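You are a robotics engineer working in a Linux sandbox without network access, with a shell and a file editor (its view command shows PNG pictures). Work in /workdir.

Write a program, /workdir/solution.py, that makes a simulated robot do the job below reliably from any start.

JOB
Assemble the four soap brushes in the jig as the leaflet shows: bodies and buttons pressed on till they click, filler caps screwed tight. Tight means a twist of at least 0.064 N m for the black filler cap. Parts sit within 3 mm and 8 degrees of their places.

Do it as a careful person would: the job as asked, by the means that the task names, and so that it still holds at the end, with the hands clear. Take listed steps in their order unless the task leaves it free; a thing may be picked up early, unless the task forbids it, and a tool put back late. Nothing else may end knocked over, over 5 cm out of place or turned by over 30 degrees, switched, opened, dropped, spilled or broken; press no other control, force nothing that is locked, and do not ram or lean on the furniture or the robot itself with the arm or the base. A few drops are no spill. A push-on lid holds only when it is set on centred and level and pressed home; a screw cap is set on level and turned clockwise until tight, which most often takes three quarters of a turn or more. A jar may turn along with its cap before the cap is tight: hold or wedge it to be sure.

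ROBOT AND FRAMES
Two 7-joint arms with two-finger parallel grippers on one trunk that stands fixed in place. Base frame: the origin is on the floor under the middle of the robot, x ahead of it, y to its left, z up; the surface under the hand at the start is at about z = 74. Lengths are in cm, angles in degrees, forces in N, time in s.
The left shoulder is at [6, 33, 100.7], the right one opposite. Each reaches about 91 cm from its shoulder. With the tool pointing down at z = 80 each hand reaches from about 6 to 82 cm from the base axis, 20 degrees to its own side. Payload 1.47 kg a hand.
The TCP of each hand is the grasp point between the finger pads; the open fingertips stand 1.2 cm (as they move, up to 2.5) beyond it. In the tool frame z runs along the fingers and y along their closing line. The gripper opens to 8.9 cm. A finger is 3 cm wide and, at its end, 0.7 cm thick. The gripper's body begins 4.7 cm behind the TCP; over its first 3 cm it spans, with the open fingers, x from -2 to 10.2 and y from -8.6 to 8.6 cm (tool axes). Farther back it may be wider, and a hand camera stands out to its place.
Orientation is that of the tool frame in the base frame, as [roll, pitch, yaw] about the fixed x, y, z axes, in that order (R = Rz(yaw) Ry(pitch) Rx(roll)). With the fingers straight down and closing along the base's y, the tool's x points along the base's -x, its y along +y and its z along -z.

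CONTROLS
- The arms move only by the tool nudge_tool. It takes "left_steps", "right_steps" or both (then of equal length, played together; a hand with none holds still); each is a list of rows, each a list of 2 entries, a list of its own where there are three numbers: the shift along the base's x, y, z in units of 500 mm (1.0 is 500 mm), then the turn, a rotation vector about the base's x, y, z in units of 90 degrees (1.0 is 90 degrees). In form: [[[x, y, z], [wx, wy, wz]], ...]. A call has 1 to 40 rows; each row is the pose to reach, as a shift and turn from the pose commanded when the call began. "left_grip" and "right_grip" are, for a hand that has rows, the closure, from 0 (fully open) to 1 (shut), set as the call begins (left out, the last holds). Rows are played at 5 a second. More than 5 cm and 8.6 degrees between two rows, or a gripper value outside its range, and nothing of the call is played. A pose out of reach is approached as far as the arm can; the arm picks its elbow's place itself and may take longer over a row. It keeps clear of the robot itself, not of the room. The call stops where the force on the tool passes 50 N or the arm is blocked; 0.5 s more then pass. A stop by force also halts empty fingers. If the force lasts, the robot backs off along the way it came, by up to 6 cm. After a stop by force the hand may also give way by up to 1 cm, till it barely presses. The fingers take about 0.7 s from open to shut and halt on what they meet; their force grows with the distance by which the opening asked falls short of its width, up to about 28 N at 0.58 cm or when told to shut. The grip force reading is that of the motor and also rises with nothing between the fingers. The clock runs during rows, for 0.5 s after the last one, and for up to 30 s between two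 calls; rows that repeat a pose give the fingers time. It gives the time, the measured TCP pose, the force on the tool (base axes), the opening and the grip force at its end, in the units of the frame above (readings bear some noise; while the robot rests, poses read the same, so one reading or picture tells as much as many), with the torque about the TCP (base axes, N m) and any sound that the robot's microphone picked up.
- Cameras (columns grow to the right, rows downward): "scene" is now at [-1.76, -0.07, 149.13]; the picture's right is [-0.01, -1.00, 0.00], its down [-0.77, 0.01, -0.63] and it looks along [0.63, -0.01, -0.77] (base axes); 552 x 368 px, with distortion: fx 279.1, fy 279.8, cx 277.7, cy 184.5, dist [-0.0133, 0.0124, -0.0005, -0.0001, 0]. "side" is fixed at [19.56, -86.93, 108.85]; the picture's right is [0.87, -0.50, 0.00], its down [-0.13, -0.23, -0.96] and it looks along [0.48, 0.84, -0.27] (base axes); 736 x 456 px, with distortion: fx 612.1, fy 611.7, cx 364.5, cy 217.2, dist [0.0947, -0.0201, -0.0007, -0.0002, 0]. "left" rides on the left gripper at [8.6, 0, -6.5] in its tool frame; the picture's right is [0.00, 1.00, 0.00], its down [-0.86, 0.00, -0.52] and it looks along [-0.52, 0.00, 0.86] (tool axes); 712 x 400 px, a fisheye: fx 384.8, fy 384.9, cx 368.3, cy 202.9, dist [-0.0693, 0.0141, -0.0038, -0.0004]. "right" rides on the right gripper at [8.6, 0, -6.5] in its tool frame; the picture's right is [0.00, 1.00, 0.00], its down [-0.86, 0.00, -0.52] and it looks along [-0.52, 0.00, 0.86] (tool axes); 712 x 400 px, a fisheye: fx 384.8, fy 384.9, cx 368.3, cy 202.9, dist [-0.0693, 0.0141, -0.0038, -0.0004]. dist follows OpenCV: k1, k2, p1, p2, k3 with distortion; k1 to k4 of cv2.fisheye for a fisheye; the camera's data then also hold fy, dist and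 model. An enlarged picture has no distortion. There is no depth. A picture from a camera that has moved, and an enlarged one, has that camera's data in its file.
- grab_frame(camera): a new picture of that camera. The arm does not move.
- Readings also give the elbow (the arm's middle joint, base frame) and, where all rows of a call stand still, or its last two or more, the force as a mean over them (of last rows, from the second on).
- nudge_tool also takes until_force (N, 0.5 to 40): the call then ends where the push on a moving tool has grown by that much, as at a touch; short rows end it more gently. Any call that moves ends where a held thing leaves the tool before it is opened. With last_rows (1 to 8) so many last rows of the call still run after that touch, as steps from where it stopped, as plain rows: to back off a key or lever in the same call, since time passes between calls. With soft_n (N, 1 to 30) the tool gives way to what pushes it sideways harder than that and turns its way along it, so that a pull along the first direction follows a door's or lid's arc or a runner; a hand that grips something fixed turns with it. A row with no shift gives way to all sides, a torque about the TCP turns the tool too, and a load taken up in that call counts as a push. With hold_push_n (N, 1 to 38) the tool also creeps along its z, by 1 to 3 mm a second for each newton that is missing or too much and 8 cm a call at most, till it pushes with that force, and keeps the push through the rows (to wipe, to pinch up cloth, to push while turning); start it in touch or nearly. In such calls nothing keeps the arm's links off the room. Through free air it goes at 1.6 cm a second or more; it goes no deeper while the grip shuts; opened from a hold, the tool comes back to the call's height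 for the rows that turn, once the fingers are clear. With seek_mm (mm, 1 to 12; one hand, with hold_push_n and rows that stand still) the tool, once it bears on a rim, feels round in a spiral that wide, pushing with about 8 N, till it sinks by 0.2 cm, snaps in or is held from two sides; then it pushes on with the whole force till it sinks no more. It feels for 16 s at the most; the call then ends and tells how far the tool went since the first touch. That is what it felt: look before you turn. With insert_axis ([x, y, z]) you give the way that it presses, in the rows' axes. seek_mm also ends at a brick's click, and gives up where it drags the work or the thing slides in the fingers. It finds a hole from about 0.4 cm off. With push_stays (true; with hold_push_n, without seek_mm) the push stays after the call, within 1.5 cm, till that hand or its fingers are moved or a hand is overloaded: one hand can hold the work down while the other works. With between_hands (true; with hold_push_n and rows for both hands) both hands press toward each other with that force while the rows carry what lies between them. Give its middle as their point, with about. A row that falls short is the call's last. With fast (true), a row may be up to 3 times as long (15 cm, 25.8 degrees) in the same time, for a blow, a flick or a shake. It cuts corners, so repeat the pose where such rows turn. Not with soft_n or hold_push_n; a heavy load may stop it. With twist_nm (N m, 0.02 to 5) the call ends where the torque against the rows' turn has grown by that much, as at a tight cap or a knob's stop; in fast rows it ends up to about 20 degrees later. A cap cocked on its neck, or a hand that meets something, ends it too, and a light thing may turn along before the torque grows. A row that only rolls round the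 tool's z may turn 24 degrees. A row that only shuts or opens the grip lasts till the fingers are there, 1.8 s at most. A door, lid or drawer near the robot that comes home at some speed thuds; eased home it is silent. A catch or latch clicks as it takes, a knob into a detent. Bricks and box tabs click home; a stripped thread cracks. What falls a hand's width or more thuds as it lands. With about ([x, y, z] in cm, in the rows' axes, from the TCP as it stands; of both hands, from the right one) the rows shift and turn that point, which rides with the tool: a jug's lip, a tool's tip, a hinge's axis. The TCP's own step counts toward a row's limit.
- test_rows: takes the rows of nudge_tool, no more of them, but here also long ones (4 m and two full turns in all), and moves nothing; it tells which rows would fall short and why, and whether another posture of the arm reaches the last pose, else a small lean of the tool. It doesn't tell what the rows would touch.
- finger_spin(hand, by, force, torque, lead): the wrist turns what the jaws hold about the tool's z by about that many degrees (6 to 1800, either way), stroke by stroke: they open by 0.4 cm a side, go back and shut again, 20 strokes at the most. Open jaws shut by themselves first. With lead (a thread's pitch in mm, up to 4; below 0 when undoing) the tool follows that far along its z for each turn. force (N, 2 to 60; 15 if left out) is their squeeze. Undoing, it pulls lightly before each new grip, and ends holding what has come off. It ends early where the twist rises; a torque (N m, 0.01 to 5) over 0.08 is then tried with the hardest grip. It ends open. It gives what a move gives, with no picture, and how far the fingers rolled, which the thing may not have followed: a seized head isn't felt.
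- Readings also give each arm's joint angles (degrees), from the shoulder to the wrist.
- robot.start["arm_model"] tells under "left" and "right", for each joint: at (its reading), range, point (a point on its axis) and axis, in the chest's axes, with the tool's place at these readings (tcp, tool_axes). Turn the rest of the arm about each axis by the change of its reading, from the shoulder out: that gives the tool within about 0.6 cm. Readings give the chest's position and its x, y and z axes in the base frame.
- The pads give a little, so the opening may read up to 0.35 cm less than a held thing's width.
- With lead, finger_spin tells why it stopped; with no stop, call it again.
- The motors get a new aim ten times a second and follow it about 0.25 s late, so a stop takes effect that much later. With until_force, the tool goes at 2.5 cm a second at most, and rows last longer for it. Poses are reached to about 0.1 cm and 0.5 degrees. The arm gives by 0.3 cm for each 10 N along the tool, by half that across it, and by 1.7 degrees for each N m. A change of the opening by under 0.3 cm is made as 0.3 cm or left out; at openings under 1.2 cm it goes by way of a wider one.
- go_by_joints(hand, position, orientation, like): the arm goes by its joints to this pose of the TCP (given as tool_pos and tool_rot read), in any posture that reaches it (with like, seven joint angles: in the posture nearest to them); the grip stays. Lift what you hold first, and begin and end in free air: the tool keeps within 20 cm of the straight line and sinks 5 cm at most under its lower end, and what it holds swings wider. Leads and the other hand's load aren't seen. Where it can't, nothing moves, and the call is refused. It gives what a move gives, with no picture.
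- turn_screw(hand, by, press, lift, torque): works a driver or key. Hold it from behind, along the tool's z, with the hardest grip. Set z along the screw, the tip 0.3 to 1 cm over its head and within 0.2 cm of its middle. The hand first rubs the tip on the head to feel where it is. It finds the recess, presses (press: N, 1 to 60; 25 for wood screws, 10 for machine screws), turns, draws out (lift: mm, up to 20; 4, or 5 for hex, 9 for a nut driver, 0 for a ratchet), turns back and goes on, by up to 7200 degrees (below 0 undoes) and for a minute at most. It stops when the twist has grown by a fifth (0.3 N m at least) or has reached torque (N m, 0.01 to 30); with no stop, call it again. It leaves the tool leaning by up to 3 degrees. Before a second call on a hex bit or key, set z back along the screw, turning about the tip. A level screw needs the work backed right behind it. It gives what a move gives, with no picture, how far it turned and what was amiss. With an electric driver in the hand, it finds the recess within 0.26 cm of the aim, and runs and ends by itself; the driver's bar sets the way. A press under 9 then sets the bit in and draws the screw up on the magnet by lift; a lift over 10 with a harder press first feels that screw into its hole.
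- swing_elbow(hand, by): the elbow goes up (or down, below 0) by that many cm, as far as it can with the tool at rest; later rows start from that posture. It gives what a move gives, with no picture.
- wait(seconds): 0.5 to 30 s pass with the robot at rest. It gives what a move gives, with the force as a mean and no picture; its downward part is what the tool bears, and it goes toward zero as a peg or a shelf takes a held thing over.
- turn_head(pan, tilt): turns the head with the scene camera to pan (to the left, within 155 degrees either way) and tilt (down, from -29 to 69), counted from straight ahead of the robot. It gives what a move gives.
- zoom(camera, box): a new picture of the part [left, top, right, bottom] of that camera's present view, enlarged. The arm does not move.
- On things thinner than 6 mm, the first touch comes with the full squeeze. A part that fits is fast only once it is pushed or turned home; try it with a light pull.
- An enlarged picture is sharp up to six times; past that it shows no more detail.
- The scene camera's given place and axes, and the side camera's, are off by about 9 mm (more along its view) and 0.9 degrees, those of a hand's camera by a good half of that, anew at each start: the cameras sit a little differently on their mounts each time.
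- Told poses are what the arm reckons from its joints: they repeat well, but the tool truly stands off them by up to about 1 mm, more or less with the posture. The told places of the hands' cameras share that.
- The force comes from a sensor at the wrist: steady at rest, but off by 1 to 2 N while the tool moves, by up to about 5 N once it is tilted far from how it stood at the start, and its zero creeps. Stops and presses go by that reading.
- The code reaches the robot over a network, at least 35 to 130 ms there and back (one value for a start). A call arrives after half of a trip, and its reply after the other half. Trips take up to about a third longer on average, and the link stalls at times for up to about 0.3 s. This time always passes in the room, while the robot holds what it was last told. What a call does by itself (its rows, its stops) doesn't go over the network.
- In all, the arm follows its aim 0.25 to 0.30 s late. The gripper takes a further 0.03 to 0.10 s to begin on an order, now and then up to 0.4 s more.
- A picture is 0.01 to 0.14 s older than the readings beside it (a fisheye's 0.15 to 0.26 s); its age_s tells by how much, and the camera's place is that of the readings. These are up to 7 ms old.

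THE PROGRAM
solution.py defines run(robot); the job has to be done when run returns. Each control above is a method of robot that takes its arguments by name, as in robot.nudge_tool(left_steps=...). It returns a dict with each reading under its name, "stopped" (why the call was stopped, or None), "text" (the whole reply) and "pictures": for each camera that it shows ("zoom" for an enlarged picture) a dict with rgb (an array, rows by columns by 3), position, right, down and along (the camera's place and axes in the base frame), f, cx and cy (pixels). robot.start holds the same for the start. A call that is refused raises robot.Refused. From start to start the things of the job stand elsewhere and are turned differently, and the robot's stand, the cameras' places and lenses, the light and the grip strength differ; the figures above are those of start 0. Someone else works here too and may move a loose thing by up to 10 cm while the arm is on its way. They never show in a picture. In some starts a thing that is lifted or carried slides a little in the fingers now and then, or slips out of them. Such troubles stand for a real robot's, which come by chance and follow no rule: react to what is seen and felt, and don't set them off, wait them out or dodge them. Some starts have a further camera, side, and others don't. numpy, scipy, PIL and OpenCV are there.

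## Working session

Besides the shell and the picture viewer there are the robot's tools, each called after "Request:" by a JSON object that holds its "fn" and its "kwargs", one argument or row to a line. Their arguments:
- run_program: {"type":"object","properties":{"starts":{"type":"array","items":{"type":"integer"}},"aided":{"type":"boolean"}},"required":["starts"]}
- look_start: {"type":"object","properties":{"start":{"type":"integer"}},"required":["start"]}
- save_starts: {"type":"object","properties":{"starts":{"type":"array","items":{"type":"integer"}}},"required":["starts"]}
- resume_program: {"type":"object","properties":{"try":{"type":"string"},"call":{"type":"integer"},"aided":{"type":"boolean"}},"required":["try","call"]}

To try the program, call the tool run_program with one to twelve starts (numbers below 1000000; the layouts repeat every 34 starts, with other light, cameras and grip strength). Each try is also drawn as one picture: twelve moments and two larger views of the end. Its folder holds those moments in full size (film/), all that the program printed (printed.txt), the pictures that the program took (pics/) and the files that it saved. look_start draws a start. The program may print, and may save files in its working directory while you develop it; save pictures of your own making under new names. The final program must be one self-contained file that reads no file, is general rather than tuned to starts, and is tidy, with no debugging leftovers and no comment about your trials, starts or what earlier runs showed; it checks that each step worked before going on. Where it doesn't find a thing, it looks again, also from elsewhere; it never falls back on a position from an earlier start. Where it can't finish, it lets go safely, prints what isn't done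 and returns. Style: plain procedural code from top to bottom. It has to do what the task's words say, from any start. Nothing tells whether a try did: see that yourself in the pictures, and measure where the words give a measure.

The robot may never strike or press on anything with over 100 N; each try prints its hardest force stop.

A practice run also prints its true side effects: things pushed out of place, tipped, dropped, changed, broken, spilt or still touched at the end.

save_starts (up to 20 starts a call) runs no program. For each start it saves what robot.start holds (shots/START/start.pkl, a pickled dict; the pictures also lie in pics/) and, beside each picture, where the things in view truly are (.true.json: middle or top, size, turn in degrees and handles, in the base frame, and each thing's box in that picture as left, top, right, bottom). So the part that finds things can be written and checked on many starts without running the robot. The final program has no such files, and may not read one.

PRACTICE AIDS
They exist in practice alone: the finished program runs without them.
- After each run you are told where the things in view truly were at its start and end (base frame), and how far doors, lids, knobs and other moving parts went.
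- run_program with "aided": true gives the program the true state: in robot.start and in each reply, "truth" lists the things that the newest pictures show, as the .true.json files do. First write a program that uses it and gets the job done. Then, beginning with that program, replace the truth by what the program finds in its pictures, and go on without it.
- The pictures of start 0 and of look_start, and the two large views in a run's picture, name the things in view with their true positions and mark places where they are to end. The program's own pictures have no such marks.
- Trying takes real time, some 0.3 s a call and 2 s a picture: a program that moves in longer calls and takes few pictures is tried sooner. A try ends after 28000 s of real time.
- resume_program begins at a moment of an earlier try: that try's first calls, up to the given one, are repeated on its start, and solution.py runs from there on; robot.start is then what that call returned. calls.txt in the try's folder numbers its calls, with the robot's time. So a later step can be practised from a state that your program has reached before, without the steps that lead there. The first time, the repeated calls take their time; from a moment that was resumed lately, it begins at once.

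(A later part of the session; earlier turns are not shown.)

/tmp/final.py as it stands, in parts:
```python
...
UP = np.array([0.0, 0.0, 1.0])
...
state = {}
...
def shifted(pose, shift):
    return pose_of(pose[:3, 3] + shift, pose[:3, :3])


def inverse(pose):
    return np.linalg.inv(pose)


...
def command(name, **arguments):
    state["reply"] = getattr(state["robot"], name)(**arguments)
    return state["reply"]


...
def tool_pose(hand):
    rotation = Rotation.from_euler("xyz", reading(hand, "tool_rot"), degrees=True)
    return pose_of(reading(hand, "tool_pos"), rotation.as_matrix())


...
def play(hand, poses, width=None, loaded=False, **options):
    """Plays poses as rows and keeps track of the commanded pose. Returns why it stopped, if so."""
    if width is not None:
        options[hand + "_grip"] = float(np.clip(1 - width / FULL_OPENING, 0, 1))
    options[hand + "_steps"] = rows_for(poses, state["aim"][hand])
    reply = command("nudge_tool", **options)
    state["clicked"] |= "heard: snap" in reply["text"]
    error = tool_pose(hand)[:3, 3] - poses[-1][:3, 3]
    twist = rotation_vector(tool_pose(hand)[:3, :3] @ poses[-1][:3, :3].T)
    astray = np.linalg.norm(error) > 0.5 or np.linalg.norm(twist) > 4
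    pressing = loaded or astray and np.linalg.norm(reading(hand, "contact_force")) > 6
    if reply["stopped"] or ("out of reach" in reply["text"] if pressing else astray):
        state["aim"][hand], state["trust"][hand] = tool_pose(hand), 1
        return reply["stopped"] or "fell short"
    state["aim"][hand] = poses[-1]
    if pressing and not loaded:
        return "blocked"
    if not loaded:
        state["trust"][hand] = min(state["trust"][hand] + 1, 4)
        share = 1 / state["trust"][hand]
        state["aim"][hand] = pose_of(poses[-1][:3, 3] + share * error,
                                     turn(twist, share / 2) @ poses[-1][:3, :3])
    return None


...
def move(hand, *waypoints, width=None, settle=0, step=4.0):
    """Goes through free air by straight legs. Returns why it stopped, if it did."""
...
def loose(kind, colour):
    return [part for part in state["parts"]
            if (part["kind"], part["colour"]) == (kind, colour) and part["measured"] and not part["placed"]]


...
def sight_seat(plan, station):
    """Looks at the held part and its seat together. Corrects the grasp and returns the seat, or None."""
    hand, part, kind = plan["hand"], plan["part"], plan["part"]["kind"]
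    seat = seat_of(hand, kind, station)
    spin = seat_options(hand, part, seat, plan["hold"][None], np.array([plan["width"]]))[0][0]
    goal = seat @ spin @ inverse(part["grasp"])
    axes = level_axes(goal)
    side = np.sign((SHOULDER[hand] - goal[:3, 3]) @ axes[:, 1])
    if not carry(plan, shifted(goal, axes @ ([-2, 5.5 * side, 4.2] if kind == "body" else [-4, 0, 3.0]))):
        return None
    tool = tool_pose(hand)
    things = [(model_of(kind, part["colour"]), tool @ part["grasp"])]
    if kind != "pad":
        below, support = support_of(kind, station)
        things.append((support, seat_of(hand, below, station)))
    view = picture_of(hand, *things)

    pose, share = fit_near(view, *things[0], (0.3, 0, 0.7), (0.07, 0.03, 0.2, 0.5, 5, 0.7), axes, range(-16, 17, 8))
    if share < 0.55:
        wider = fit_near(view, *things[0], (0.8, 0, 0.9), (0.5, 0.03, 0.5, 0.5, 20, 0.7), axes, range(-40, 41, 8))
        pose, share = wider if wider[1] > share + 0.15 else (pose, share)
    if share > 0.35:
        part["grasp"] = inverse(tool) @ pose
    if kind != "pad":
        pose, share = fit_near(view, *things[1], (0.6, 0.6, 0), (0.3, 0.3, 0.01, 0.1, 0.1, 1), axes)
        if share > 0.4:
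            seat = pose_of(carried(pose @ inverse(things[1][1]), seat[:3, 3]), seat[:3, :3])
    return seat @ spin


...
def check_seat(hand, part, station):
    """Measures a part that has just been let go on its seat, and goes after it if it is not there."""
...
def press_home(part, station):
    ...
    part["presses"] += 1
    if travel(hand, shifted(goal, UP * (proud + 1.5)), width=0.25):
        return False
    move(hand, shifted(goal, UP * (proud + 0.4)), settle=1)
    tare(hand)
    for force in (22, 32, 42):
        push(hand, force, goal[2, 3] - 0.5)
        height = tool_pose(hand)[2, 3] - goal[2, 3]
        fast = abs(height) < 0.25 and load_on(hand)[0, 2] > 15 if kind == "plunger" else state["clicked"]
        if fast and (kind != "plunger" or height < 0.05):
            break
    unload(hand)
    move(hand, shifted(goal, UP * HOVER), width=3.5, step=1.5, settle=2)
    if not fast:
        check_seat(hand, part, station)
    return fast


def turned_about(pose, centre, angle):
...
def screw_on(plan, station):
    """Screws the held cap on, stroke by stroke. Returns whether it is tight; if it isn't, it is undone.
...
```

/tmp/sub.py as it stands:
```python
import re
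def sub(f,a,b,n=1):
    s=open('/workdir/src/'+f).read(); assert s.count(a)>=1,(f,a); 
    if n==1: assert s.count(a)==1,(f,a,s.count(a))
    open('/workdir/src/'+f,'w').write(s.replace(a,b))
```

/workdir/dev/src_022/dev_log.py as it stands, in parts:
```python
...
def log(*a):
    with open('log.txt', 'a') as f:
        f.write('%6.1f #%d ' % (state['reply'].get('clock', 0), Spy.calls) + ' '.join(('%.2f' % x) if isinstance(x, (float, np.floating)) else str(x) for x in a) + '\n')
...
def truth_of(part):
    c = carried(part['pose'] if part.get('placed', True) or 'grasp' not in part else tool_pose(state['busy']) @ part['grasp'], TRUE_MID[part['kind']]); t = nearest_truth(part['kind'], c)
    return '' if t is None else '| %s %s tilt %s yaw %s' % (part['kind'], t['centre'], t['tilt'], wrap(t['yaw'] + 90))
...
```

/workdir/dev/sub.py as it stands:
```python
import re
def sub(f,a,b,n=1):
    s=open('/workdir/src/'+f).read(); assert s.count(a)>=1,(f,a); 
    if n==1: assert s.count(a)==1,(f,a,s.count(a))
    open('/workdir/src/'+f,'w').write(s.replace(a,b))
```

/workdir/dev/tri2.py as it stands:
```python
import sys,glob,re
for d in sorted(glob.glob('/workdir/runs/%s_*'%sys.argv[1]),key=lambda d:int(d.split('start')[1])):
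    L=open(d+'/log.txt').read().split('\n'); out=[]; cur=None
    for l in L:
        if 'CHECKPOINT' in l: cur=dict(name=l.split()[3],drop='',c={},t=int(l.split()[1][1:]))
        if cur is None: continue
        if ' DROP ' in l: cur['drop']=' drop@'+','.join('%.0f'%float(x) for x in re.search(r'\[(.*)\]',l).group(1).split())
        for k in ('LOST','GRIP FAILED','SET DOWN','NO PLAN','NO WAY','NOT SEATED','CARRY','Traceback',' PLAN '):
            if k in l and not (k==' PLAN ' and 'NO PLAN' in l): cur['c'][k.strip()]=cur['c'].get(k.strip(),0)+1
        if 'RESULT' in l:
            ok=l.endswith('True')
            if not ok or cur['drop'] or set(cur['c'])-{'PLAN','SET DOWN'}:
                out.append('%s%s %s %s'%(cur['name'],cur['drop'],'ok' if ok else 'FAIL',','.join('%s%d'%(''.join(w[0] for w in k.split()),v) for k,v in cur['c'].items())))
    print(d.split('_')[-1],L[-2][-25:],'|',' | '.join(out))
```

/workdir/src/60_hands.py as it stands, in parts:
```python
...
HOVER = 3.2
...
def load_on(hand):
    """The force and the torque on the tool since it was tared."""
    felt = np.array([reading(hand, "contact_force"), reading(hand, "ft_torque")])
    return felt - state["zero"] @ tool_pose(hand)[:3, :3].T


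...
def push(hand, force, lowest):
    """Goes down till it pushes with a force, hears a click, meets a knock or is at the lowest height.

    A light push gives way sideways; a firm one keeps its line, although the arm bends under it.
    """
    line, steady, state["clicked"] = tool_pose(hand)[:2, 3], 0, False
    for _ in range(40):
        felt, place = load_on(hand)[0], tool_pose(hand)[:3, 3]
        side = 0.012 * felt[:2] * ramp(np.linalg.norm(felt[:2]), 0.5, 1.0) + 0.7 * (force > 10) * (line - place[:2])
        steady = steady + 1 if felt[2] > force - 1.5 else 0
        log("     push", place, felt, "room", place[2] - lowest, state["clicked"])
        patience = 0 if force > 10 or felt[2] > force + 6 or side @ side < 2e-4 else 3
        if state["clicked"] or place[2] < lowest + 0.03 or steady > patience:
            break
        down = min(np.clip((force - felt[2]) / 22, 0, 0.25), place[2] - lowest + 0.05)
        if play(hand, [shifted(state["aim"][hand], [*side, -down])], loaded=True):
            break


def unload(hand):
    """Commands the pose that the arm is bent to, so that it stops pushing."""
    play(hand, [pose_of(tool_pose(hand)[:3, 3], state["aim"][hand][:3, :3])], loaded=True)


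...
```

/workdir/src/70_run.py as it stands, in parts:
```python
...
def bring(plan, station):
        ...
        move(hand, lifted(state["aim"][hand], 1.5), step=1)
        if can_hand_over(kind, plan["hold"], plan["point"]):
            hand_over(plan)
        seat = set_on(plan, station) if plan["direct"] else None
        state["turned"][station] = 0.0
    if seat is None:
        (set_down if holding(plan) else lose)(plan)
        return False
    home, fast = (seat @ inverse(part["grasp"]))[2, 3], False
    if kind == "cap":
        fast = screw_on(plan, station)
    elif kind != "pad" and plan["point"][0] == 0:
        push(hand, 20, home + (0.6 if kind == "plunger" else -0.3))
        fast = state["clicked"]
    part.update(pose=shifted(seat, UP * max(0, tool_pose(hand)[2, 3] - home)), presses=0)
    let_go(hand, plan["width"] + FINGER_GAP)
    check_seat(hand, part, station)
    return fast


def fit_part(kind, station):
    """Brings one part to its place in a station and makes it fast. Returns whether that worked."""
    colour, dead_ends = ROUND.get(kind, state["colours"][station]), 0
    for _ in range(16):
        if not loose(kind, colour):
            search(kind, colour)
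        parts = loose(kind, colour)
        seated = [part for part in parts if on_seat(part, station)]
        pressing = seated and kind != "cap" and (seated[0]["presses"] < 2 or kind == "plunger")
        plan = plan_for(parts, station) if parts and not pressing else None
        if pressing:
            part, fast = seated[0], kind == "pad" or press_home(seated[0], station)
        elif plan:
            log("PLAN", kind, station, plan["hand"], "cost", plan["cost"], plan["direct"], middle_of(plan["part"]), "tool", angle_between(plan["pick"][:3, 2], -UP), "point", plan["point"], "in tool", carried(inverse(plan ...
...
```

```bash
cd /workdir; cat > /tmp/ed.py <<'P'
exec(open('/workdir/dev/sub.py').read())
sub('65_seat.py', '''(0.8, 0, 0.9), (0.5, 0.03, 0.5, 0.5, 20, 0.7), axes''', '''(0.8, 0, 0.9), (0.5, 0.1, 0.5, 3, 20, 6), axes''')
sub('10_core.py', '''    state["reply"] = getattr(state["robot"], name)(**arguments)
''', '''    """Calls one of the robot's controls, keeps its readings and notes a click."""
    state["reply"] = getattr(state["robot"], name)(**arguments)
    state["clicked"] |= "snap" in state["reply"]["text"].partition("heard:")[2]
''')
sub('10_core.py', '''    state["clicked"] |= "heard: snap" in reply["text"]
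''', '')
sub('60_hands.py', '''    line, steady, state["clicked"] = tool_pose(hand)[:2, 3], 0, False''', '''    line, steady = tool_pose(hand)[:2, 3], 0''')
sub('65_seat.py', '''        fast = abs(height) < 0.25 and load_on(hand)[0, 2] > 15 if kind == "plunger" else state["clicked"]
        log("pressed", hand, force, load_on(hand)[0], "height", height, fast, truth_of(part))
        if fast and (kind != "plunger" or height < 0.05):
            break
    unload(hand)
    move(hand, shifted(goal, UP * HOVER), width=3.5, step=1.5, settle=2)
    if not fast:
        check_seat(hand, part, station)
    return fast
''', '''        bottomed = kind == "plunger" and abs(height) < 0.25 and load_on(hand)[0, 2] > 15
        log("pressed", hand, force, load_on(hand)[0], "height", height, bottomed or state["clicked"], truth_of(part))
        if state["clicked"] or bottomed and height < 0.05:
            break
    unload(hand)
    move(hand, shifted(goal, UP * HOVER), width=3.5, step=1.5, settle=2)
    if bottomed or state["clicked"]:
        return True
    check_seat(hand, part, station)
    return False
''')
sub('70_run.py', '''    home, fast = (seat @ inverse(part["grasp"]))[2, 3], False
    if kind == "cap":
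        fast = screw_on(plan, station)
    elif kind != "pad" and plan["point"][0] == 0:
        push(hand, 20, home + (0.6 if kind == "plunger" else -0.3))
        fast = state["clicked"]
''', '''    home = (seat @ inverse(part["grasp"]))[2, 3]
    tight = kind == "cap" and screw_on(plan, station)
    if kind not in ("pad", "cap") and plan["point"][0] == 0:
        push(hand, 20, home + (0.6 if kind == "plunger" else -0.3))
''')
sub('70_run.py', '''    check_seat(hand, part, station)
    return fast
''', '''    check_seat(hand, part, station)
    return tight or state["clicked"]
''')
sub('70_run.py', '''    for _ in range(16):
        if not loose(kind, colour):''', '''    for _ in range(16):
        state["clicked"] = False
        if not loose(kind, colour):''')
P
python /tmp/ed.py; dev/final.sh /tmp/final.py; dev/build.sh; sed -n 1,70p src/70_run.py; grep -h "heard" -r runs/024_start102/log.txt | head -2
```

```text
unused top: []
1954 lines; long: []


# ---------------------------------------------------------------- the job

def bring(plan, station):
    """Takes a part to its seat, or to a resting place on the way. Returns whether it is then fast on its seat."""
    hand, part, kind = plan["hand"], plan["part"], plan["part"]["kind"]
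    started = on_thread(part, station)
    if started:
        spin = seat_options(hand, part, part["pose"], plan["hold"][None], np.array([plan["width"]]))[0][0]
        plan["pick"] = part["pose"] @ spin @ plan["hold"]
    if not grip(plan):
        return False
    if started:
        seat = pose_of([*part["pose"][:2, 3], seat_of(hand, kind, station)[2, 3]])
        state["turned"][station] = state["turned"][station] if state["turned"][station] > 0 else THREAD
    else:
        move(hand, lifted(state["aim"][hand], 1.5), step=1)
        if can_hand_over(kind, plan["hold"], plan["point"]):
            hand_over(plan)
        seat = set_on(plan, station) if plan["direct"] else None
        state["turned"][station] = 0.0
    if seat is None:
        (set_down if holding(plan) else lose)(plan)
        return False
    home = (seat @ inverse(part["grasp"]))[2, 3]
    tight = kind == "cap" and screw_on(plan, station)
    if kind not in ("pad", "cap") and plan["point"][0] == 0:
        push(hand, 20, home + (0.6 if kind == "plunger" else -0.3))
    part.update(pose=shifted(seat, UP * max(0, tool_pose(hand)[2, 3] - home)), presses=0)
    let_go(hand, plan["width"] + FINGER_GAP)
    check_seat(hand, part, station)
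    return tight or state["clicked"]


def fit_part(kind, station):
    """Brings one part to its place in a station and makes it fast. Returns whether that worked."""
    colour, dead_ends = ROUND.get(kind, state["colours"][station]), 0
    for _ in range(16):
        state["clicked"] = False
        if not loose(kind, colour):
            search(kind, colour)
        parts = loose(kind, colour)
        seated = [part for part in parts if on_seat(part, station)]
        pressing = seated and kind != "cap" and (seated[0]["presses"] < 2 or kind == "plunger")
        plan = plan_for(parts, station) if parts and not pressing else None
        if pressing:
            part, fast = seated[0], kind == "pad" or press_home(seated[0], station)
        elif plan:
            log("PLAN", kind, station, plan["hand"], "cost", plan["cost"], plan["direct"], middle_of(plan["part"]), "tool", angle_between(plan["pick"][:3, 2], -UP), "point", plan["point"], "in tool", carried(inverse(plan["hold"]), plan["point"]))
            part, fast = plan["part"], bring(plan, station)
        else:
            log("NO PLAN", kind, station, len(parts))
            dead_ends, fast = dead_ends + 1, False
            if dead_ends > 5:
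                break
            parts.sort(key=lambda part: np.linalg.norm(middle_of(part) - seat_of(None, kind, station)[:3, 3]))
            if not any(rake(part) for part in parts):
                dead_ends += 2
                for part in parts:
                    part.update(measured=False, score=2.0)
        if fast:
            part.update(placed=True, measured=True, pose=seat_of(None, kind, station))
            state["parts"] = [other for other in state["parts"] if other is not part] + [part]
            return True
    return False


def way_to_jig(kind, station):
    """How far the nearest part for a station lies from the jig. Near parts go first, being in the way of far ones."""
 457.4 #269       HEARD heard: snap
 514.4 #316       HEARD heard: snap
```

Request:
{"fn": "run_program", "kwargs": {
  "starts": [137,139,141,143,145,147,149,151,153,155,157,159],
  "aided": false
}}

```text
start 137: the program ran to its end; ended at 1479 s after 1016 calls; force stops 0; side effects: none; picture: runs/025_start137/film.png
truly, at the start (base frame, cm): green bristle pad middle [73.5, -36.6, 76.2], turned -90.0 degrees; pump plunger middle [69.6, -27.2, 76.1], turned 127.0 degrees; blue bristle pad middle [79.6, -24.5, 75.8], turned -1.0 degrees; pump plunger middle [57.5, -21.8, 76.1], turned -153.0 degrees; pink bristle pad middle [77.2, -46.8, 76.2], turned -65.0 degrees; pump plunger middle [64.0, -21.7, 76.1], turned -130.0 degrees; yellow bristle pad middle [79.2, -30.9, 76.0], turned 128.0 degrees; pump plunger middle [69.2, -49.0, 75.2], turned 93.0 degrees; green brush body middle [66.3, 25.7, 76.3], turned -90.0 degrees; orange button middle [57.1, -31.3, 75.5], turned 83.0 degrees; black filler cap middle [43.3, -28.8, 74.7], turned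 -74.0 degrees; blue brush body middle [66.3, 13.7, 76.3], turned -90.0 degrees; orange button middle [62.8, -30.8, 75.5], turned -90.0 degrees; black filler cap middle [51.3, -22.5, 74.7], turned 105.0 degrees; pink brush body middle [66.3, 31.7, 76.3], turned -90.0 degrees; orange button middle [51.5, -31.2, 74.6], turned 108.0 degrees
truly, at the end (base frame, cm): green bristle pad middle [61.2, 4.6, 77.4], turned -91.0 degrees; pump plunger middle [61.3, -2.0, 79.9], turned 147.0 degrees; blue bristle pad middle [61.3, -2.0, 77.4], turned 89.0 degrees; pump plunger middle [61.2, -8.6, 79.9], turned 156.0 degrees; pink bristle pad middle [61.3, -8.7, 77.4], turned -91.0 degrees; pump plunger middle [61.3, -15.3, 79.9], turned -134.0 degrees; yellow bristle pad middle [61.2, -15.2, 77.4], turned 89.0 degrees; pump plunger middle [61.2, 4.7, 79.9], turned 136.0 degrees; green brush body middle [66.5, 4.5, 79.6], turned -91.0 degrees; orange button middle [61.2, 4.6, 80.9], turned 113.0 degrees; black filler cap middle [72.5, -8.8, 81.0], turned -19.0 degrees; blue brush body middle [66.6, -2.1, 79.6], turned -91.0 degrees; orange button middle [61.3, -8.7, 80.9], turned -58.0 degrees; black filler cap middle [72.4, 4.4, 81.0], turned -131.0 degrees; pink brush body middle [66.6, -8.7, 79.6], turned -91.0 degrees; orange button middle [61.3, -2.0, 80.9], turned 130.0 degrees

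start 139: the program ran to its end; ended at 1635 s after 1138 calls; force stops 0; side effects: none; picture: runs/025_start139/film.png
truly, at the start (base frame, cm): green bristle pad middle [76.8, -28.8, 75.8], turned -102.0 degrees; pump plunger middle [58.0, 0.0, 75.2], turned 21.0 degrees; blue bristle pad middle [87.9, -4.9, 75.3], turned -46.0 degrees; pump plunger middle [73.6, -13.2, 76.1], turned 119.0 degrees; pink bristle pad middle [77.5, -15.6, 76.2], turned 3.0 degrees; pump plunger middle [50.7, 1.0, 75.2], turned -15.0 degrees; yellow bristle pad middle [84.9, -21.5, 75.8], turned -94.0 degrees; pump plunger middle [67.4, -25.3, 76.1], turned -90.0 degrees; green brush body middle [71.3, 45.7, 76.3], turned -90.0 degrees; orange button middle [67.8, -5.0, 75.5], turned -90.0 degrees; black filler cap middle [58.9, -3.8, 75.2], turned -1.0 degrees; blue brush body middle [71.3, 33.7, 76.3], turned -90.0 degrees; orange button middle [68.9, -12.0, 75.5], turned 26.0 degrees; black filler cap middle [54.2, -7.4, 74.7], turned 35.0 degrees; pink brush body middle [71.3, 51.7, 76.3], turned -90.0 degrees; orange button middle [58.3, -12.8, 74.6], turned 90.0 degrees
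truly, at the end (base frame, cm): green bristle pad middle [66.1, 24.5, 77.4], turned -91.0 degrees; pump plunger middle [66.0, 17.9, 79.9], turned 58.0 degrees; blue bristle pad middle [66.0, 18.0, 77.4], turned -90.0 degrees; pump plunger middle [66.0, 11.3, 79.9], turned 132.0 degrees; pink bristle pad middle [66.0, 11.3, 77.4], turned 89.0 degrees; pump plunger middle [66.2, 24.5, 79.9], turned 8.0 degrees; yellow bristle pad middle [66.2, 4.7, 77.4], turned -91.0 degrees; pump plunger middle [66.2, 4.8, 79.9], turned -73.0 degrees; green brush body middle [71.4, 24.4, 79.6], turned -91.0 degrees; orange button middle [66.1, 24.5, 80.9], turned -78.0 degrees; black filler cap middle [77.1, 11.1, 81.0], turned 180.0 degrees; blue brush body middle [71.3, 17.9, 79.6], turned -91.0 degrees; orange button middle [66.2, 4.7, 80.9], turned 43.0 degrees; black filler cap middle [77.2, 17.7, 81.0], turned 97.0 degrees; pink brush body middle [71.3, 11.2, 79.6], turned -91.0 degrees; orange button middle [66.0, 18.0, 80.9], turned 85.0 degrees

start 141: the program ran to its end; ended at 1472 s after 1030 calls; force stops 0; side effects: none; picture: runs/025_start141/film.png
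truly, at the start (base frame, cm): green bristle pad middle [73.5, -26.6, 76.2], turned -90.0 degrees; pump plunger middle [67.3, -23.6, 76.1], turned -152.0 degrees; blue bristle pad middle [76.6, -13.3, 76.2], turned 87.0 degrees; pump plunger middle [65.1, -18.4, 76.1], turned -67.0 degrees; pink bristle pad middle [76.8, -33.1, 76.2], turned -143.0 degrees; pump plunger middle [67.5, -26.6, 76.1], turned -90.0 degrees; yellow bristle pad middle [73.5, -20.8, 76.2], turned -90.0 degrees; pump plunger middle [64.3, -39.0, 75.2], turned 129.0 degrees; green brush body middle [66.4, 35.7, 76.3], turned -90.0 degrees; orange button middle [63.0, -13.1, 75.5], turned 46.0 degrees; black filler cap middle [55.1, -15.1, 75.6], turned -148.0 degrees; blue brush body middle [66.4, 23.7, 76.3], turned -90.0 degrees; orange button middle [61.8, -27.1, 75.5], turned 109.0 degrees; black filler cap middle [62.7, -22.6, 75.6], turned 22.0 degrees; pink brush body middle [57.9, 44.9, 76.3], turned 90.0 degrees; orange button middle [48.3, -21.5, 74.6], turned -72.0 degrees
truly, at the end (base frame, cm): green bristle pad middle [61.2, 14.5, 77.4], turned -91.0 degrees; pump plunger middle [61.1, 1.4, 79.9], turned 157.0 degrees; blue bristle pad middle [61.2, 7.9, 77.4], turned 89.0 degrees; pump plunger middle [61.3, 7.9, 79.9], turned -49.0 degrees; pink bristle pad middle [61.1, 1.3, 77.4], turned -92.0 degrees; pump plunger middle [61.0, -5.2, 79.9], turned -67.0 degrees; yellow bristle pad middle [61.0, -5.3, 77.4], turned -92.0 degrees; pump plunger middle [61.3, 14.5, 79.9], turned 179.0 degrees; green brush body middle [66.6, 14.4, 79.6], turned -91.0 degrees; orange button middle [61.1, 1.3, 80.9], turned 77.0 degrees; black filler cap middle [72.4, 14.3, 81.0], turned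 -71.0 degrees; blue brush body middle [66.5, 7.8, 79.6], turned -91.0 degrees; orange button middle [61.2, 14.5, 80.9], turned 91.0 degrees; black filler cap middle [72.3, 1.1, 81.0], turned 87.0 degrees; pink brush body middle [66.4, 1.2, 79.6], turned -91.0 degrees; orange button middle [61.2, 7.9, 80.9], turned -61.0 degrees

start 143: the program ran to its end; ended at 1567 s after 1003 calls; force stops 0; side effects: none; picture: runs/025_start143/film.png
truly, at the start (base frame, cm): green bristle pad middle [79.7, -33.3, 75.7], turned -44.0 degrees; pump plunger middle [70.0, -7.9, 76.1], turned 43.0 degrees; blue bristle pad middle [82.0, 5.1, 75.3], turned -108.0 degrees; pump plunger middle [63.6, -23.9, 76.1], turned -177.0 degrees; pink bristle pad middle [75.5, -23.2, 76.2], turned 26.0 degrees; pump plunger middle [70.1, -11.5, 76.1], turned 172.0 degrees; yellow bristle pad middle [73.2, -16.8, 76.2], turned -173.0 degrees; pump plunger middle [54.1, -32.0, 75.2], turned -109.0 degrees; green brush body middle [66.3, 40.7, 76.3], turned -90.0 degrees; orange button middle [56.2, -11.5, 75.5], turned -1.0 degrees; black filler cap middle [52.8, -7.3, 74.7], turned -114.0 degrees; blue brush body middle [62.9, 28.8, 76.3], turned 99.0 degrees; orange button middle [62.8, -15.8, 75.5], turned -90.0 degrees; black filler cap middle [58.1, -20.1, 75.6], turned 15.0 degrees; pink brush body middle [61.7, 47.2, 76.3], turned -99.0 degrees; orange button middle [51.0, -12.7, 74.6], turned -126.0 degrees
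truly, at the end (base frame, cm): green bristle pad middle [61.2, 19.5, 77.4], turned 89.0 degrees; pump plunger middle [61.2, -0.4, 79.9], turned 55.0 degrees; blue bristle pad middle [61.2, 12.9, 77.4], turned -90.0 degrees; pump plunger middle [61.3, 6.3, 79.9], turned -153.0 degrees; pink bristle pad middle [61.2, 6.3, 77.4], turned 89.0 degrees; pump plunger middle [61.3, 19.4, 79.9], turned -175.0 degrees; yellow bristle pad middle [61.2, -0.4, 77.4], turned 87.0 degrees; pump plunger middle [61.3, 12.9, 79.9], turned -62.0 degrees; green brush body middle [66.6, 19.4, 79.6], turned -91.0 degrees; orange button middle [61.2, 19.5, 80.9], turned 20.0 degrees; black filler cap middle [72.4, 19.3, 81.0], turned -83.0 degrees; blue brush body middle [66.6, 12.8, 79.6], turned -91.0 degrees; orange button middle [61.2, 6.3, 80.9], turned -75.0 degrees; black filler cap middle [72.4, 6.1, 81.0], turned 86.0 degrees; pink brush body middle [66.6, 6.2, 79.6], turned -91.0 degrees; orange button middle [61.2, 12.9, 80.9], turned -99.0 degrees

start 145: the program ran to its end; ended at 1716 s after 1166 calls; force stops 0; side effects: none; picture: runs/025_start145/film.png
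truly, at the start (base frame, cm): green bristle pad middle [68.5, -31.6, 76.2], turned -90.0 degrees; pump plunger middle [61.7, -33.6, 76.1], turned 101.0 degrees; blue bristle pad middle [76.1, 4.6, 75.3], turned 55.0 degrees; pump plunger middle [48.9, -34.8, 75.2], turned -9.0 degrees; pink bristle pad middle [67.3, -36.3, 76.2], turned 85.0 degrees; pump plunger middle [62.3, -17.3, 76.1], turned -152.0 degrees; yellow bristle pad middle [68.5, -25.8, 76.2], turned -90.0 degrees; pump plunger middle [45.2, -39.1, 75.2], turned -81.0 degrees; green brush body middle [65.5, 30.8, 76.3], turned -92.0 degrees; orange button middle [57.8, -20.0, 75.5], turned -90.0 degrees; black filler cap middle [56.2, -24.9, 75.6], turned -145.0 degrees; blue brush body middle [61.3, 18.7, 76.3], turned -90.0 degrees; orange button middle [51.2, -25.8, 75.5], turned -35.0 degrees; black filler cap middle [40.5, -21.4, 74.7], turned 80.0 degrees; pink brush body middle [61.3, 36.7, 76.3], turned -90.0 degrees; orange button middle [56.9, -30.2, 75.5], turned -66.0 degrees
truly, at the end (base frame, cm): green bristle pad middle [56.3, 9.5, 77.4], turned -91.0 degrees; pump plunger middle [56.2, 3.0, 79.9], turned 124.0 degrees; blue bristle pad middle [56.1, 3.0, 77.4], turned 90.0 degrees; pump plunger middle [56.2, -10.3, 79.9], turned 71.0 degrees; pink bristle pad middle [56.3, -3.7, 77.4], turned 89.0 degrees; pump plunger middle [56.3, 9.6, 79.9], turned -126.0 degrees; yellow bristle pad middle [56.1, -10.3, 77.4], turned -91.0 degrees; pump plunger middle [56.3, -3.6, 79.9], turned -56.0 degrees; green brush body middle [61.6, 9.4, 79.6], turned -91.0 degrees; orange button middle [56.1, -10.3, 80.9], turned -88.0 degrees; black filler cap middle [67.5, 9.3, 81.0], turned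 -69.0 degrees; blue brush body middle [61.5, 2.9, 79.6], turned -91.0 degrees; orange button middle [56.3, 9.5, 80.9], turned -1.0 degrees; black filler cap middle [67.5, -3.9, 81.0], turned 131.0 degrees; pink brush body middle [61.6, -3.8, 79.6], turned -91.0 degrees; orange button middle [56.3, -3.7, 80.9], turned -34.0 degrees

start 147: the program ran to its end; ended at 1524 s after 1037 calls; force stops 0; side effects: none; picture: runs/025_start147/film.png
truly, at the start (base frame, cm): green bristle pad middle [75.2, -26.8, 76.2], turned 3.0 degrees; pump plunger middle [62.8, -28.7, 76.1], turned 69.0 degrees; blue bristle pad middle [80.6, -6.0, 75.8], turned -99.0 degrees; pump plunger middle [58.4, -30.1, 76.1], turned -85.0 degrees; pink bristle pad middle [79.6, -34.0, 75.9], turned -99.0 degrees; pump plunger middle [65.0, -22.4, 76.1], turned -2.0 degrees; yellow bristle pad middle [76.3, -20.3, 76.2], turned 9.0 degrees; pump plunger middle [42.5, -34.2, 75.2], turned -161.0 degrees; green brush body middle [66.3, 35.7, 76.3], turned -90.0 degrees; orange button middle [41.3, -17.1, 74.6], turned -6.0 degrees; black filler cap middle [55.4, -16.0, 75.6], turned 153.0 degrees; blue brush body middle [66.3, 23.7, 76.3], turned -90.0 degrees; orange button middle [62.7, -13.7, 75.5], turned 18.0 degrees; black filler cap middle [59.8, -20.9, 75.6], turned 125.0 degrees; pink brush body middle [66.3, 41.7, 76.3], turned -90.0 degrees; orange button middle [58.8, -26.6, 75.5], turned 105.0 degrees
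truly, at the end (base frame, cm): green bristle pad middle [61.3, 14.6, 77.4], turned 89.0 degrees; pump plunger middle [61.4, 14.6, 79.9], turned 105.0 degrees; blue bristle pad middle [61.3, 8.0, 77.4], turned -91.0 degrees; pump plunger middle [61.4, 1.4, 79.9], turned -96.0 degrees; pink bristle pad middle [61.3, 1.4, 77.4], turned -91.0 degrees; pump plunger middle [61.3, 8.0, 79.9], turned 13.0 degrees; yellow bristle pad middle [61.0, -5.2, 77.4], turned 89.0 degrees; pump plunger middle [61.1, -5.2, 79.9], turned -129.0 degrees; green brush body middle [66.6, 14.5, 79.6], turned -91.0 degrees; orange button middle [61.0, -5.2, 80.9], turned 1.0 degrees; black filler cap middle [72.5, 14.4, 81.0], turned -132.0 degrees; blue brush body middle [66.6, 7.9, 79.6], turned -91.0 degrees; orange button middle [61.3, 1.4, 80.9], turned 24.0 degrees; black filler cap middle [72.5, 1.2, 81.0], turned -178.0 degrees; pink brush body middle [66.6, 1.3, 79.6], turned -91.0 degrees; orange button middle [61.3, 14.6, 80.9], turned 145.0 degrees

start 149: the program ran to its end; ended at 1513 s after 992 calls; force stops 0; side effects: none; picture: runs/025_start149/film.png
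truly, at the start (base frame, cm): green bristle pad middle [74.9, -25.0, 75.8], turned 9.0 degrees; pump plunger middle [62.1, -6.9, 76.1], turned 10.0 degrees; blue bristle pad middle [76.0, 10.4, 75.3], turned -88.0 degrees; pump plunger middle [54.6, -25.0, 76.1], turned 8.0 degrees; pink bristle pad middle [67.7, -30.7, 76.2], turned 143.0 degrees; pump plunger middle [61.2, -24.0, 76.1], turned 168.0 degrees; yellow bristle pad middle [68.5, -15.8, 76.2], turned -90.0 degrees; pump plunger middle [44.7, -29.8, 75.2], turned 46.0 degrees; green brush body middle [61.3, 40.7, 76.3], turned -90.0 degrees; orange button middle [44.1, -9.7, 74.6], turned -57.0 degrees; black filler cap middle [37.8, -13.4, 74.7], turned -124.0 degrees; blue brush body middle [61.3, 28.7, 76.3], turned -90.0 degrees; orange button middle [57.6, -9.7, 75.5], turned 78.0 degrees; black filler cap middle [53.9, -15.3, 75.6], turned -137.0 degrees; pink brush body middle [60.6, 50.4, 76.3], turned -92.0 degrees; orange button middle [57.8, -21.6, 75.5], turned -90.0 degrees
truly, at the end (base frame, cm): green bristle pad middle [56.2, 19.5, 77.4], turned 89.0 degrees; pump plunger middle [56.2, 19.5, 79.9], turned 78.0 degrees; blue bristle pad middle [56.3, 12.9, 77.4], turned -91.0 degrees; pump plunger middle [56.3, 12.9, 79.9], turned 48.0 degrees; pink bristle pad middle [56.2, 6.3, 77.4], turned 89.0 degrees; pump plunger middle [56.2, 6.4, 79.9], turned -142.0 degrees; yellow bristle pad middle [56.2, -0.3, 77.4], turned -91.0 degrees; pump plunger middle [56.3, -0.3, 79.9], turned 70.0 degrees; green brush body middle [61.6, 19.4, 79.6], turned -91.0 degrees; orange button middle [56.2, 6.3, 80.9], turned -49.0 degrees; black filler cap middle [67.4, 6.1, 81.0], turned -49.0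 degrees; blue brush body middle [61.6, 12.8, 79.6], turned -91.0 degrees; orange button middle [56.2, 19.5, 80.9], turned 100.0 degrees; black filler cap middle [67.4, 19.3, 81.0], turned -50.0 degrees; pink brush body middle [61.5, 6.2, 79.6], turned -91.0 degrees; orange button middle [56.3, 12.9, 80.9], turned -53.0 degrees

start 151: the program ran to its end; ended at 1731 s after 1100 calls; force stops 0; side effects: none; picture: runs/025_start151/film.png
truly, at the start (base frame, cm): green bristle pad middle [73.5, -31.6, 76.2], turned -90.0 degrees; pump plunger middle [55.2, -36.1, 76.1], turned 35.0 degrees; blue bristle pad middle [81.1, -18.7, 75.3], turned -154.0 degrees; pump plunger middle [64.1, -18.5, 76.1], turned -88.0 degrees; pink bristle pad middle [77.5, -37.6, 76.2], turned -54.0 degrees; pump plunger middle [65.5, -33.7, 76.1], turned -125.0 degrees; yellow bristle pad middle [73.5, -25.8, 76.2], turned -90.0 degrees; pump plunger middle [64.8, -38.9, 76.1], turned 112.0 degrees; green brush body middle [66.4, 30.7, 76.3], turned -90.0 degrees; orange button middle [46.4, -21.9, 74.6], turned -27.0 degrees; black filler cap middle [60.0, -18.0, 75.6], turned 123.0 degrees; blue brush body middle [66.4, 18.7, 76.3], turned -90.0 degrees; orange button middle [47.1, -28.2, 74.6], turned -44.0 degrees; black filler cap middle [61.1, -24.6, 75.6], turned -25.0 degrees; pink brush body middle [61.7, 38.6, 76.3], turned -79.0 degrees; orange button middle [52.4, -21.3, 74.6], turned 47.0 degrees
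truly, at the end (base frame, cm): green bristle pad middle [61.1, 9.5, 77.4], turned -91.0 degrees; pump plunger middle [61.2, -3.8, 79.9], turned 67.0 degrees; blue bristle pad middle [61.3, 2.9, 77.4], turned -91.0 degrees; pump plunger middle [61.3, 2.9, 79.9], turned -74.0 degrees; pink bristle pad middle [61.2, -3.8, 77.4], turned -92.0 degrees; pump plunger middle [61.3, -10.4, 79.9], turned -114.0 degrees; yellow bristle pad middle [61.2, -10.3, 77.4], turned -92.0 degrees; pump plunger middle [61.2, 9.5, 79.9], turned 162.0 degrees; green brush body middle [66.5, 9.4, 79.6], turned -91.0 degrees; orange button middle [61.3, 2.9, 80.9], turned -18.0 degrees; black filler cap middle [72.3, 9.3, 81.0], turned -143.0 degrees; blue brush body middle [66.6, 2.8, 79.6], turned -91.0 degrees; orange button middle [61.2, -3.8, 80.9], turned -19.0 degrees; black filler cap middle [72.5, 2.7, 81.0], turned 41.0 degrees; pink brush body middle [66.6, -3.8, 79.6], turned -91.0 degrees; orange button middle [61.1, 9.5, 80.9], turned 88.0 degrees

start 153: the program ran to its end; ended at 1500 s after 1033 calls; force stops 0; side effects: none; picture: runs/025_start153/film.png
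truly, at the start (base frame, cm): green bristle pad middle [71.9, -33.4, 76.0], turned 3.0 degrees; pump plunger middle [63.9, -13.0, 76.1], turned 105.0 degrees; blue bristle pad middle [75.7, -4.1, 75.7], turned 155.0 degrees; pump plunger middle [59.3, -20.1, 76.1], turned 68.0 degrees; pink bristle pad middle [68.1, -21.9, 76.2], turned 120.0 degrees; pump plunger middle [39.7, -23.4, 75.2], turned 102.0 degrees; yellow bristle pad middle [74.6, -21.6, 75.8], turned -8.0 degrees; pump plunger middle [54.5, -32.4, 76.1], turned -35.0 degrees; green brush body middle [61.3, 40.7, 76.3], turned -90.0 degrees; orange button middle [58.7, -14.8, 75.5], turned 97.0 degrees; black filler cap middle [50.6, -11.7, 75.6], turned -141.0 degrees; blue brush body middle [61.3, 28.7, 76.3], turned -90.0 degrees; orange button middle [48.9, -20.3, 75.1], turned 172.0 degrees; black filler cap middle [54.6, -19.3, 75.6], turned 166.0 degrees; pink brush body middle [61.3, 46.7, 76.3], turned -90.0 degrees; orange button middle [41.9, -8.1, 74.6], turned -4.0 degrees
truly, at the end (base frame, cm): green bristle pad middle [56.2, 19.6, 77.4], turned 89.0 degrees; pump plunger middle [56.3, 19.6, 79.9], turned 125.0 degrees; blue bristle pad middle [56.2, 12.7, 77.4], turned -90.0 degrees; pump plunger middle [56.1, 6.4, 79.9], turned 105.0 degrees; pink bristle pad middle [56.1, 6.4, 77.4], turned 90.0 degrees; pump plunger middle [56.2, -0.2, 79.9], turned 121.0 degrees; yellow bristle pad middle [56.2, -0.2, 77.4], turned 89.0 degrees; pump plunger middle [56.2, 12.8, 79.9], turned 13.0 degrees; green brush body middle [61.6, 19.5, 79.6], turned -91.0 degrees; orange button middle [56.2, 19.6, 80.9], turned 116.0 degrees; black filler cap middle [67.4, 19.3, 81.0], turned -75.0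 degrees; blue brush body middle [61.5, 12.7, 79.6], turned -90.0 degrees; orange button middle [56.1, 6.4, 80.9], turned -84.0 degrees; black filler cap middle [67.4, 12.7, 81.0], turned -120.0 degrees; pink brush body middle [61.4, 6.3, 79.6], turned -91.0 degrees; orange button middle [56.2, 12.7, 80.9], turned 5.0 degrees

start 155: the program ran to its end; ended at 1746 s after 1170 calls; force stops 0; side effects: none; picture: runs/025_start155/film.png
truly, at the start (base frame, cm): green bristle pad middle [84.7, -31.3, 75.9], turned -145.0 degrees; pump plunger middle [48.9, -24.3, 75.2], turned 87.0 degrees; blue bristle pad middle [85.7, 13.5, 75.7], turned -76.0 degrees; pump plunger middle [71.0, -18.0, 76.1], turned -73.0 degrees; pink bristle pad middle [77.9, -33.5, 76.0], turned 33.0 degrees; pump plunger middle [45.2, -23.8, 75.2], turned 100.0 degrees; yellow bristle pad middle [84.3, -17.0, 75.9], turned -82.0 degrees; pump plunger middle [74.0, -28.1, 76.1], turned 140.0 degrees; green brush body middle [71.4, 40.7, 76.3], turned -90.0 degrees; orange button middle [67.5, -15.7, 75.5], turned -31.0 degrees; black filler cap middle [58.3, -10.0, 74.7], turned 141.0 degrees; blue brush body middle [71.4, 28.7, 76.3], turned -90.0 degrees; orange button middle [52.6, -14.4, 74.6], turned 42.0 degrees; black filler cap middle [64.8, -22.1, 75.6], turned 75.0 degrees; pink brush body middle [71.4, 46.7, 76.3], turned -90.0 degrees; orange button middle [65.1, -8.5, 75.5], turned -37.0 degrees
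truly, at the end (base frame, cm): green bristle pad middle [66.2, 19.5, 77.4], turned -90.0 degrees; pump plunger middle [66.3, 19.5, 79.9], turned 118.0 degrees; blue bristle pad middle [66.3, 12.9, 77.4], turned -91.0 degrees; pump plunger middle [66.4, 12.8, 79.9], turned -59.0 degrees; pink bristle pad middle [66.3, 6.3, 77.4], turned 89.0 degrees; pump plunger middle [66.4, -0.3, 79.9], turned 113.0 degrees; yellow bristle pad middle [66.3, -0.3, 77.4], turned -91.0 degrees; pump plunger middle [66.3, 6.3, 79.9], turned 163.0 degrees; green brush body middle [71.6, 19.4, 79.6], turned -91.0 degrees; orange button middle [66.3, 6.3, 80.9], turned -22.0 degrees; black filler cap middle [77.5, 6.1, 81.0], turned 172.0 degrees; blue brush body middle [71.6, 12.8, 79.6], turned -91.0 degrees; orange button middle [66.2, 19.5, 80.9], turned 99.0 degrees; black filler cap middle [77.5, 12.7, 81.0], turned 148.0 degrees; pink brush body middle [71.6, 6.2, 79.6], turned -91.0 degrees; orange button middle [66.3, 12.9, 80.9], turned -46.0 degrees

start 157: the program ran to its end; ended at 1529 s after 1050 calls; force stops 0; side effects: none; picture: runs/025_start157/film.png
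truly, at the start (base frame, cm): green bristle pad middle [75.0, -26.4, 75.8], turned 25.0 degrees; pump plunger middle [46.5, -13.9, 74.6], turned 88.0 degrees; blue bristle pad middle [76.3, 3.4, 75.3], turned -166.0 degrees; pump plunger middle [62.5, -25.8, 76.1], turned -90.0 degrees; pink bristle pad middle [73.9, -34.3, 76.0], turned 92.0 degrees; pump plunger middle [46.1, -33.7, 75.2], turned 55.0 degrees; yellow bristle pad middle [67.1, -31.9, 76.2], turned -87.0 degrees; pump plunger middle [59.4, -46.2, 75.2], turned 25.0 degrees; green brush body middle [48.7, 26.5, 76.0], turned -175.0 degrees; orange button middle [48.3, -23.8, 74.6], turned 102.0 degrees; black filler cap middle [37.5, -18.6, 74.7], turned 145.0 degrees; blue brush body middle [61.3, 18.7, 76.3], turned -90.0 degrees; orange button middle [52.6, -24.0, 75.5], turned 66.0 degrees; black filler cap middle [56.9, -21.7, 75.6], turned -173.0 degrees; pink brush body middle [61.3, 36.7, 76.3], turned -90.0 degrees; orange button middle [57.8, -31.6, 75.5], turned -90.0 degrees
truly, at the end (base frame, cm): green bristle pad middle [56.0, 9.6, 77.4], turned 89.0 degrees; pump plunger middle [56.3, -10.2, 79.9], turned 134.0 degrees; blue bristle pad middle [56.1, 3.0, 77.4], turned 89.0 degrees; pump plunger middle [56.2, 3.0, 79.9], turned -70.0 degrees; pink bristle pad middle [56.2, -3.6, 77.4], turned 88.0 degrees; pump plunger middle [56.2, -3.7, 79.9], turned 89.0 degrees; yellow bristle pad middle [56.2, -10.2, 77.4], turned -91.0 degrees; pump plunger middle [56.1, 9.6, 79.9], turned 83.0 degrees; green brush body middle [61.4, 9.5, 79.6], turned -91.0 degrees; orange button middle [56.2, -10.2, 80.9], turned 127.0 degrees; black filler cap middle [67.4, -10.4, 81.0], turned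 176.0 degrees; blue brush body middle [61.5, 2.9, 79.6], turned -91.0 degrees; orange button middle [56.1, 3.0, 80.9], turned 88.0 degrees; black filler cap middle [67.2, 9.4, 81.0], turned -92.0 degrees; pink brush body middle [61.5, -3.7, 79.6], turned -91.0 degrees; orange button middle [56.0, 9.6, 80.9], turned -45.0 degrees

start 159: the program ran to its end; ended at 1502 s after 1007 calls; force stops 0; side effects: none; picture: runs/025_start159/film.png
truly, at the start (base frame, cm): green bristle pad middle [73.5, -21.6, 76.2], turned -90.0 degrees; pump plunger middle [68.0, -8.4, 76.1], turned 26.0 degrees; blue bristle pad middle [82.0, 16.2, 75.3], turned 119.0 degrees; pump plunger middle [53.8, -23.0, 75.2], turned 72.0 degrees; pink bristle pad middle [71.8, -29.8, 76.2], turned 83.0 degrees; pump plunger middle [67.9, -24.8, 76.1], turned 174.0 degrees; yellow bristle pad middle [73.5, -15.8, 76.2], turned -90.0 degrees; pump plunger middle [54.1, -27.7, 75.2], turned 146.0 degrees; green brush body middle [66.3, 40.7, 76.3], turned -90.0 degrees; orange button middle [55.6, -10.0, 75.5], turned -14.0 degrees; black filler cap middle [46.9, -9.2, 74.7], turned -84.0 degrees; blue brush body middle [66.3, 28.7, 76.3], turned -90.0 degrees; orange button middle [62.2, -21.5, 75.5], turned 31.0 degrees; black filler cap middle [46.5, -13.3, 74.7], turned -107.0 degrees; pink brush body middle [66.3, 46.7, 76.3], turned -90.0 degrees; orange button middle [41.8, -16.4, 74.6], turned 100.0 degrees
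truly, at the end (base frame, cm): green bristle pad middle [61.2, 19.5, 77.4], turned -91.0 degrees; pump plunger middle [61.2, 19.5, 79.9], turned 39.0 degrees; blue bristle pad middle [61.2, 12.9, 77.4], turned 89.0 degrees; pump plunger middle [61.3, 6.4, 79.9], turned 88.0 degrees; pink bristle pad middle [61.3, 6.4, 77.4], turned 89.0 degrees; pump plunger middle [61.3, -0.3, 79.9], turned -163.0 degrees; yellow bristle pad middle [61.2, -0.2, 77.4], turned -91.0 degrees; pump plunger middle [61.3, 13.0, 79.9], turned -171.0 degrees; green brush body middle [66.6, 19.4, 79.6], turned -91.0 degrees; orange button middle [61.2, 19.5, 80.9], turned 1.0 degrees; black filler cap middle [72.4, 19.3, 81.0], turned 9.0 degrees; blue brush body middle [66.6, 12.9, 79.6], turned -91.0 degrees; orange button middle [61.2, 6.4, 80.9], turned 45.0 degrees; black filler cap middle [72.4, 12.8, 81.0], turned -34.0 degrees; pink brush body middle [66.6, 6.3, 79.6], turned -91.0 degrees; orange button middle [61.2, -0.2, 80.9], turned 100.0 degrees
```

```bash
cd /workdir; ls; ls runs | tail -30; python dev/tri2.py 025 | tail -80
```

```text
__pycache__
dev
pics
runs
shots
solution.py
src
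start0
v
023_start74
023_start75
023_start76
023_start77
023_start78
023_start79
024_start102
024_start104
024_start106
024_start108
024_start110
024_start112
024_start114
024_start116
024_start118
024_start120
024_start122
024_start124
025_start137
025_start139
025_start141
025_start143
025_start145
025_start147
025_start149
025_start151
025_start153
025_start155
025_start157
025_start159
start137 16 END real 3030 pics 131 | 
start139 38 END real 3355 pics 144 | 
start141 30 END real 3148 pics 126 | 
start143 03 END real 3189 pics 133 | 
start145 66 END real 3509 pics 150 | body1 ok P3,C1,L1
start147 37 END real 3217 pics 131 | 
start149 92 END real 3012 pics 134 | 
start151 00 END real 3335 pics 160 | 
start153 33 END real 3060 pics 136 | 
start155 70 END real 3545 pics 136 | 
start157 50 END real 3146 pics 131 | 
start159 07 END real 3028 pics 131 | plunger3 ok P2,C1,L1
```

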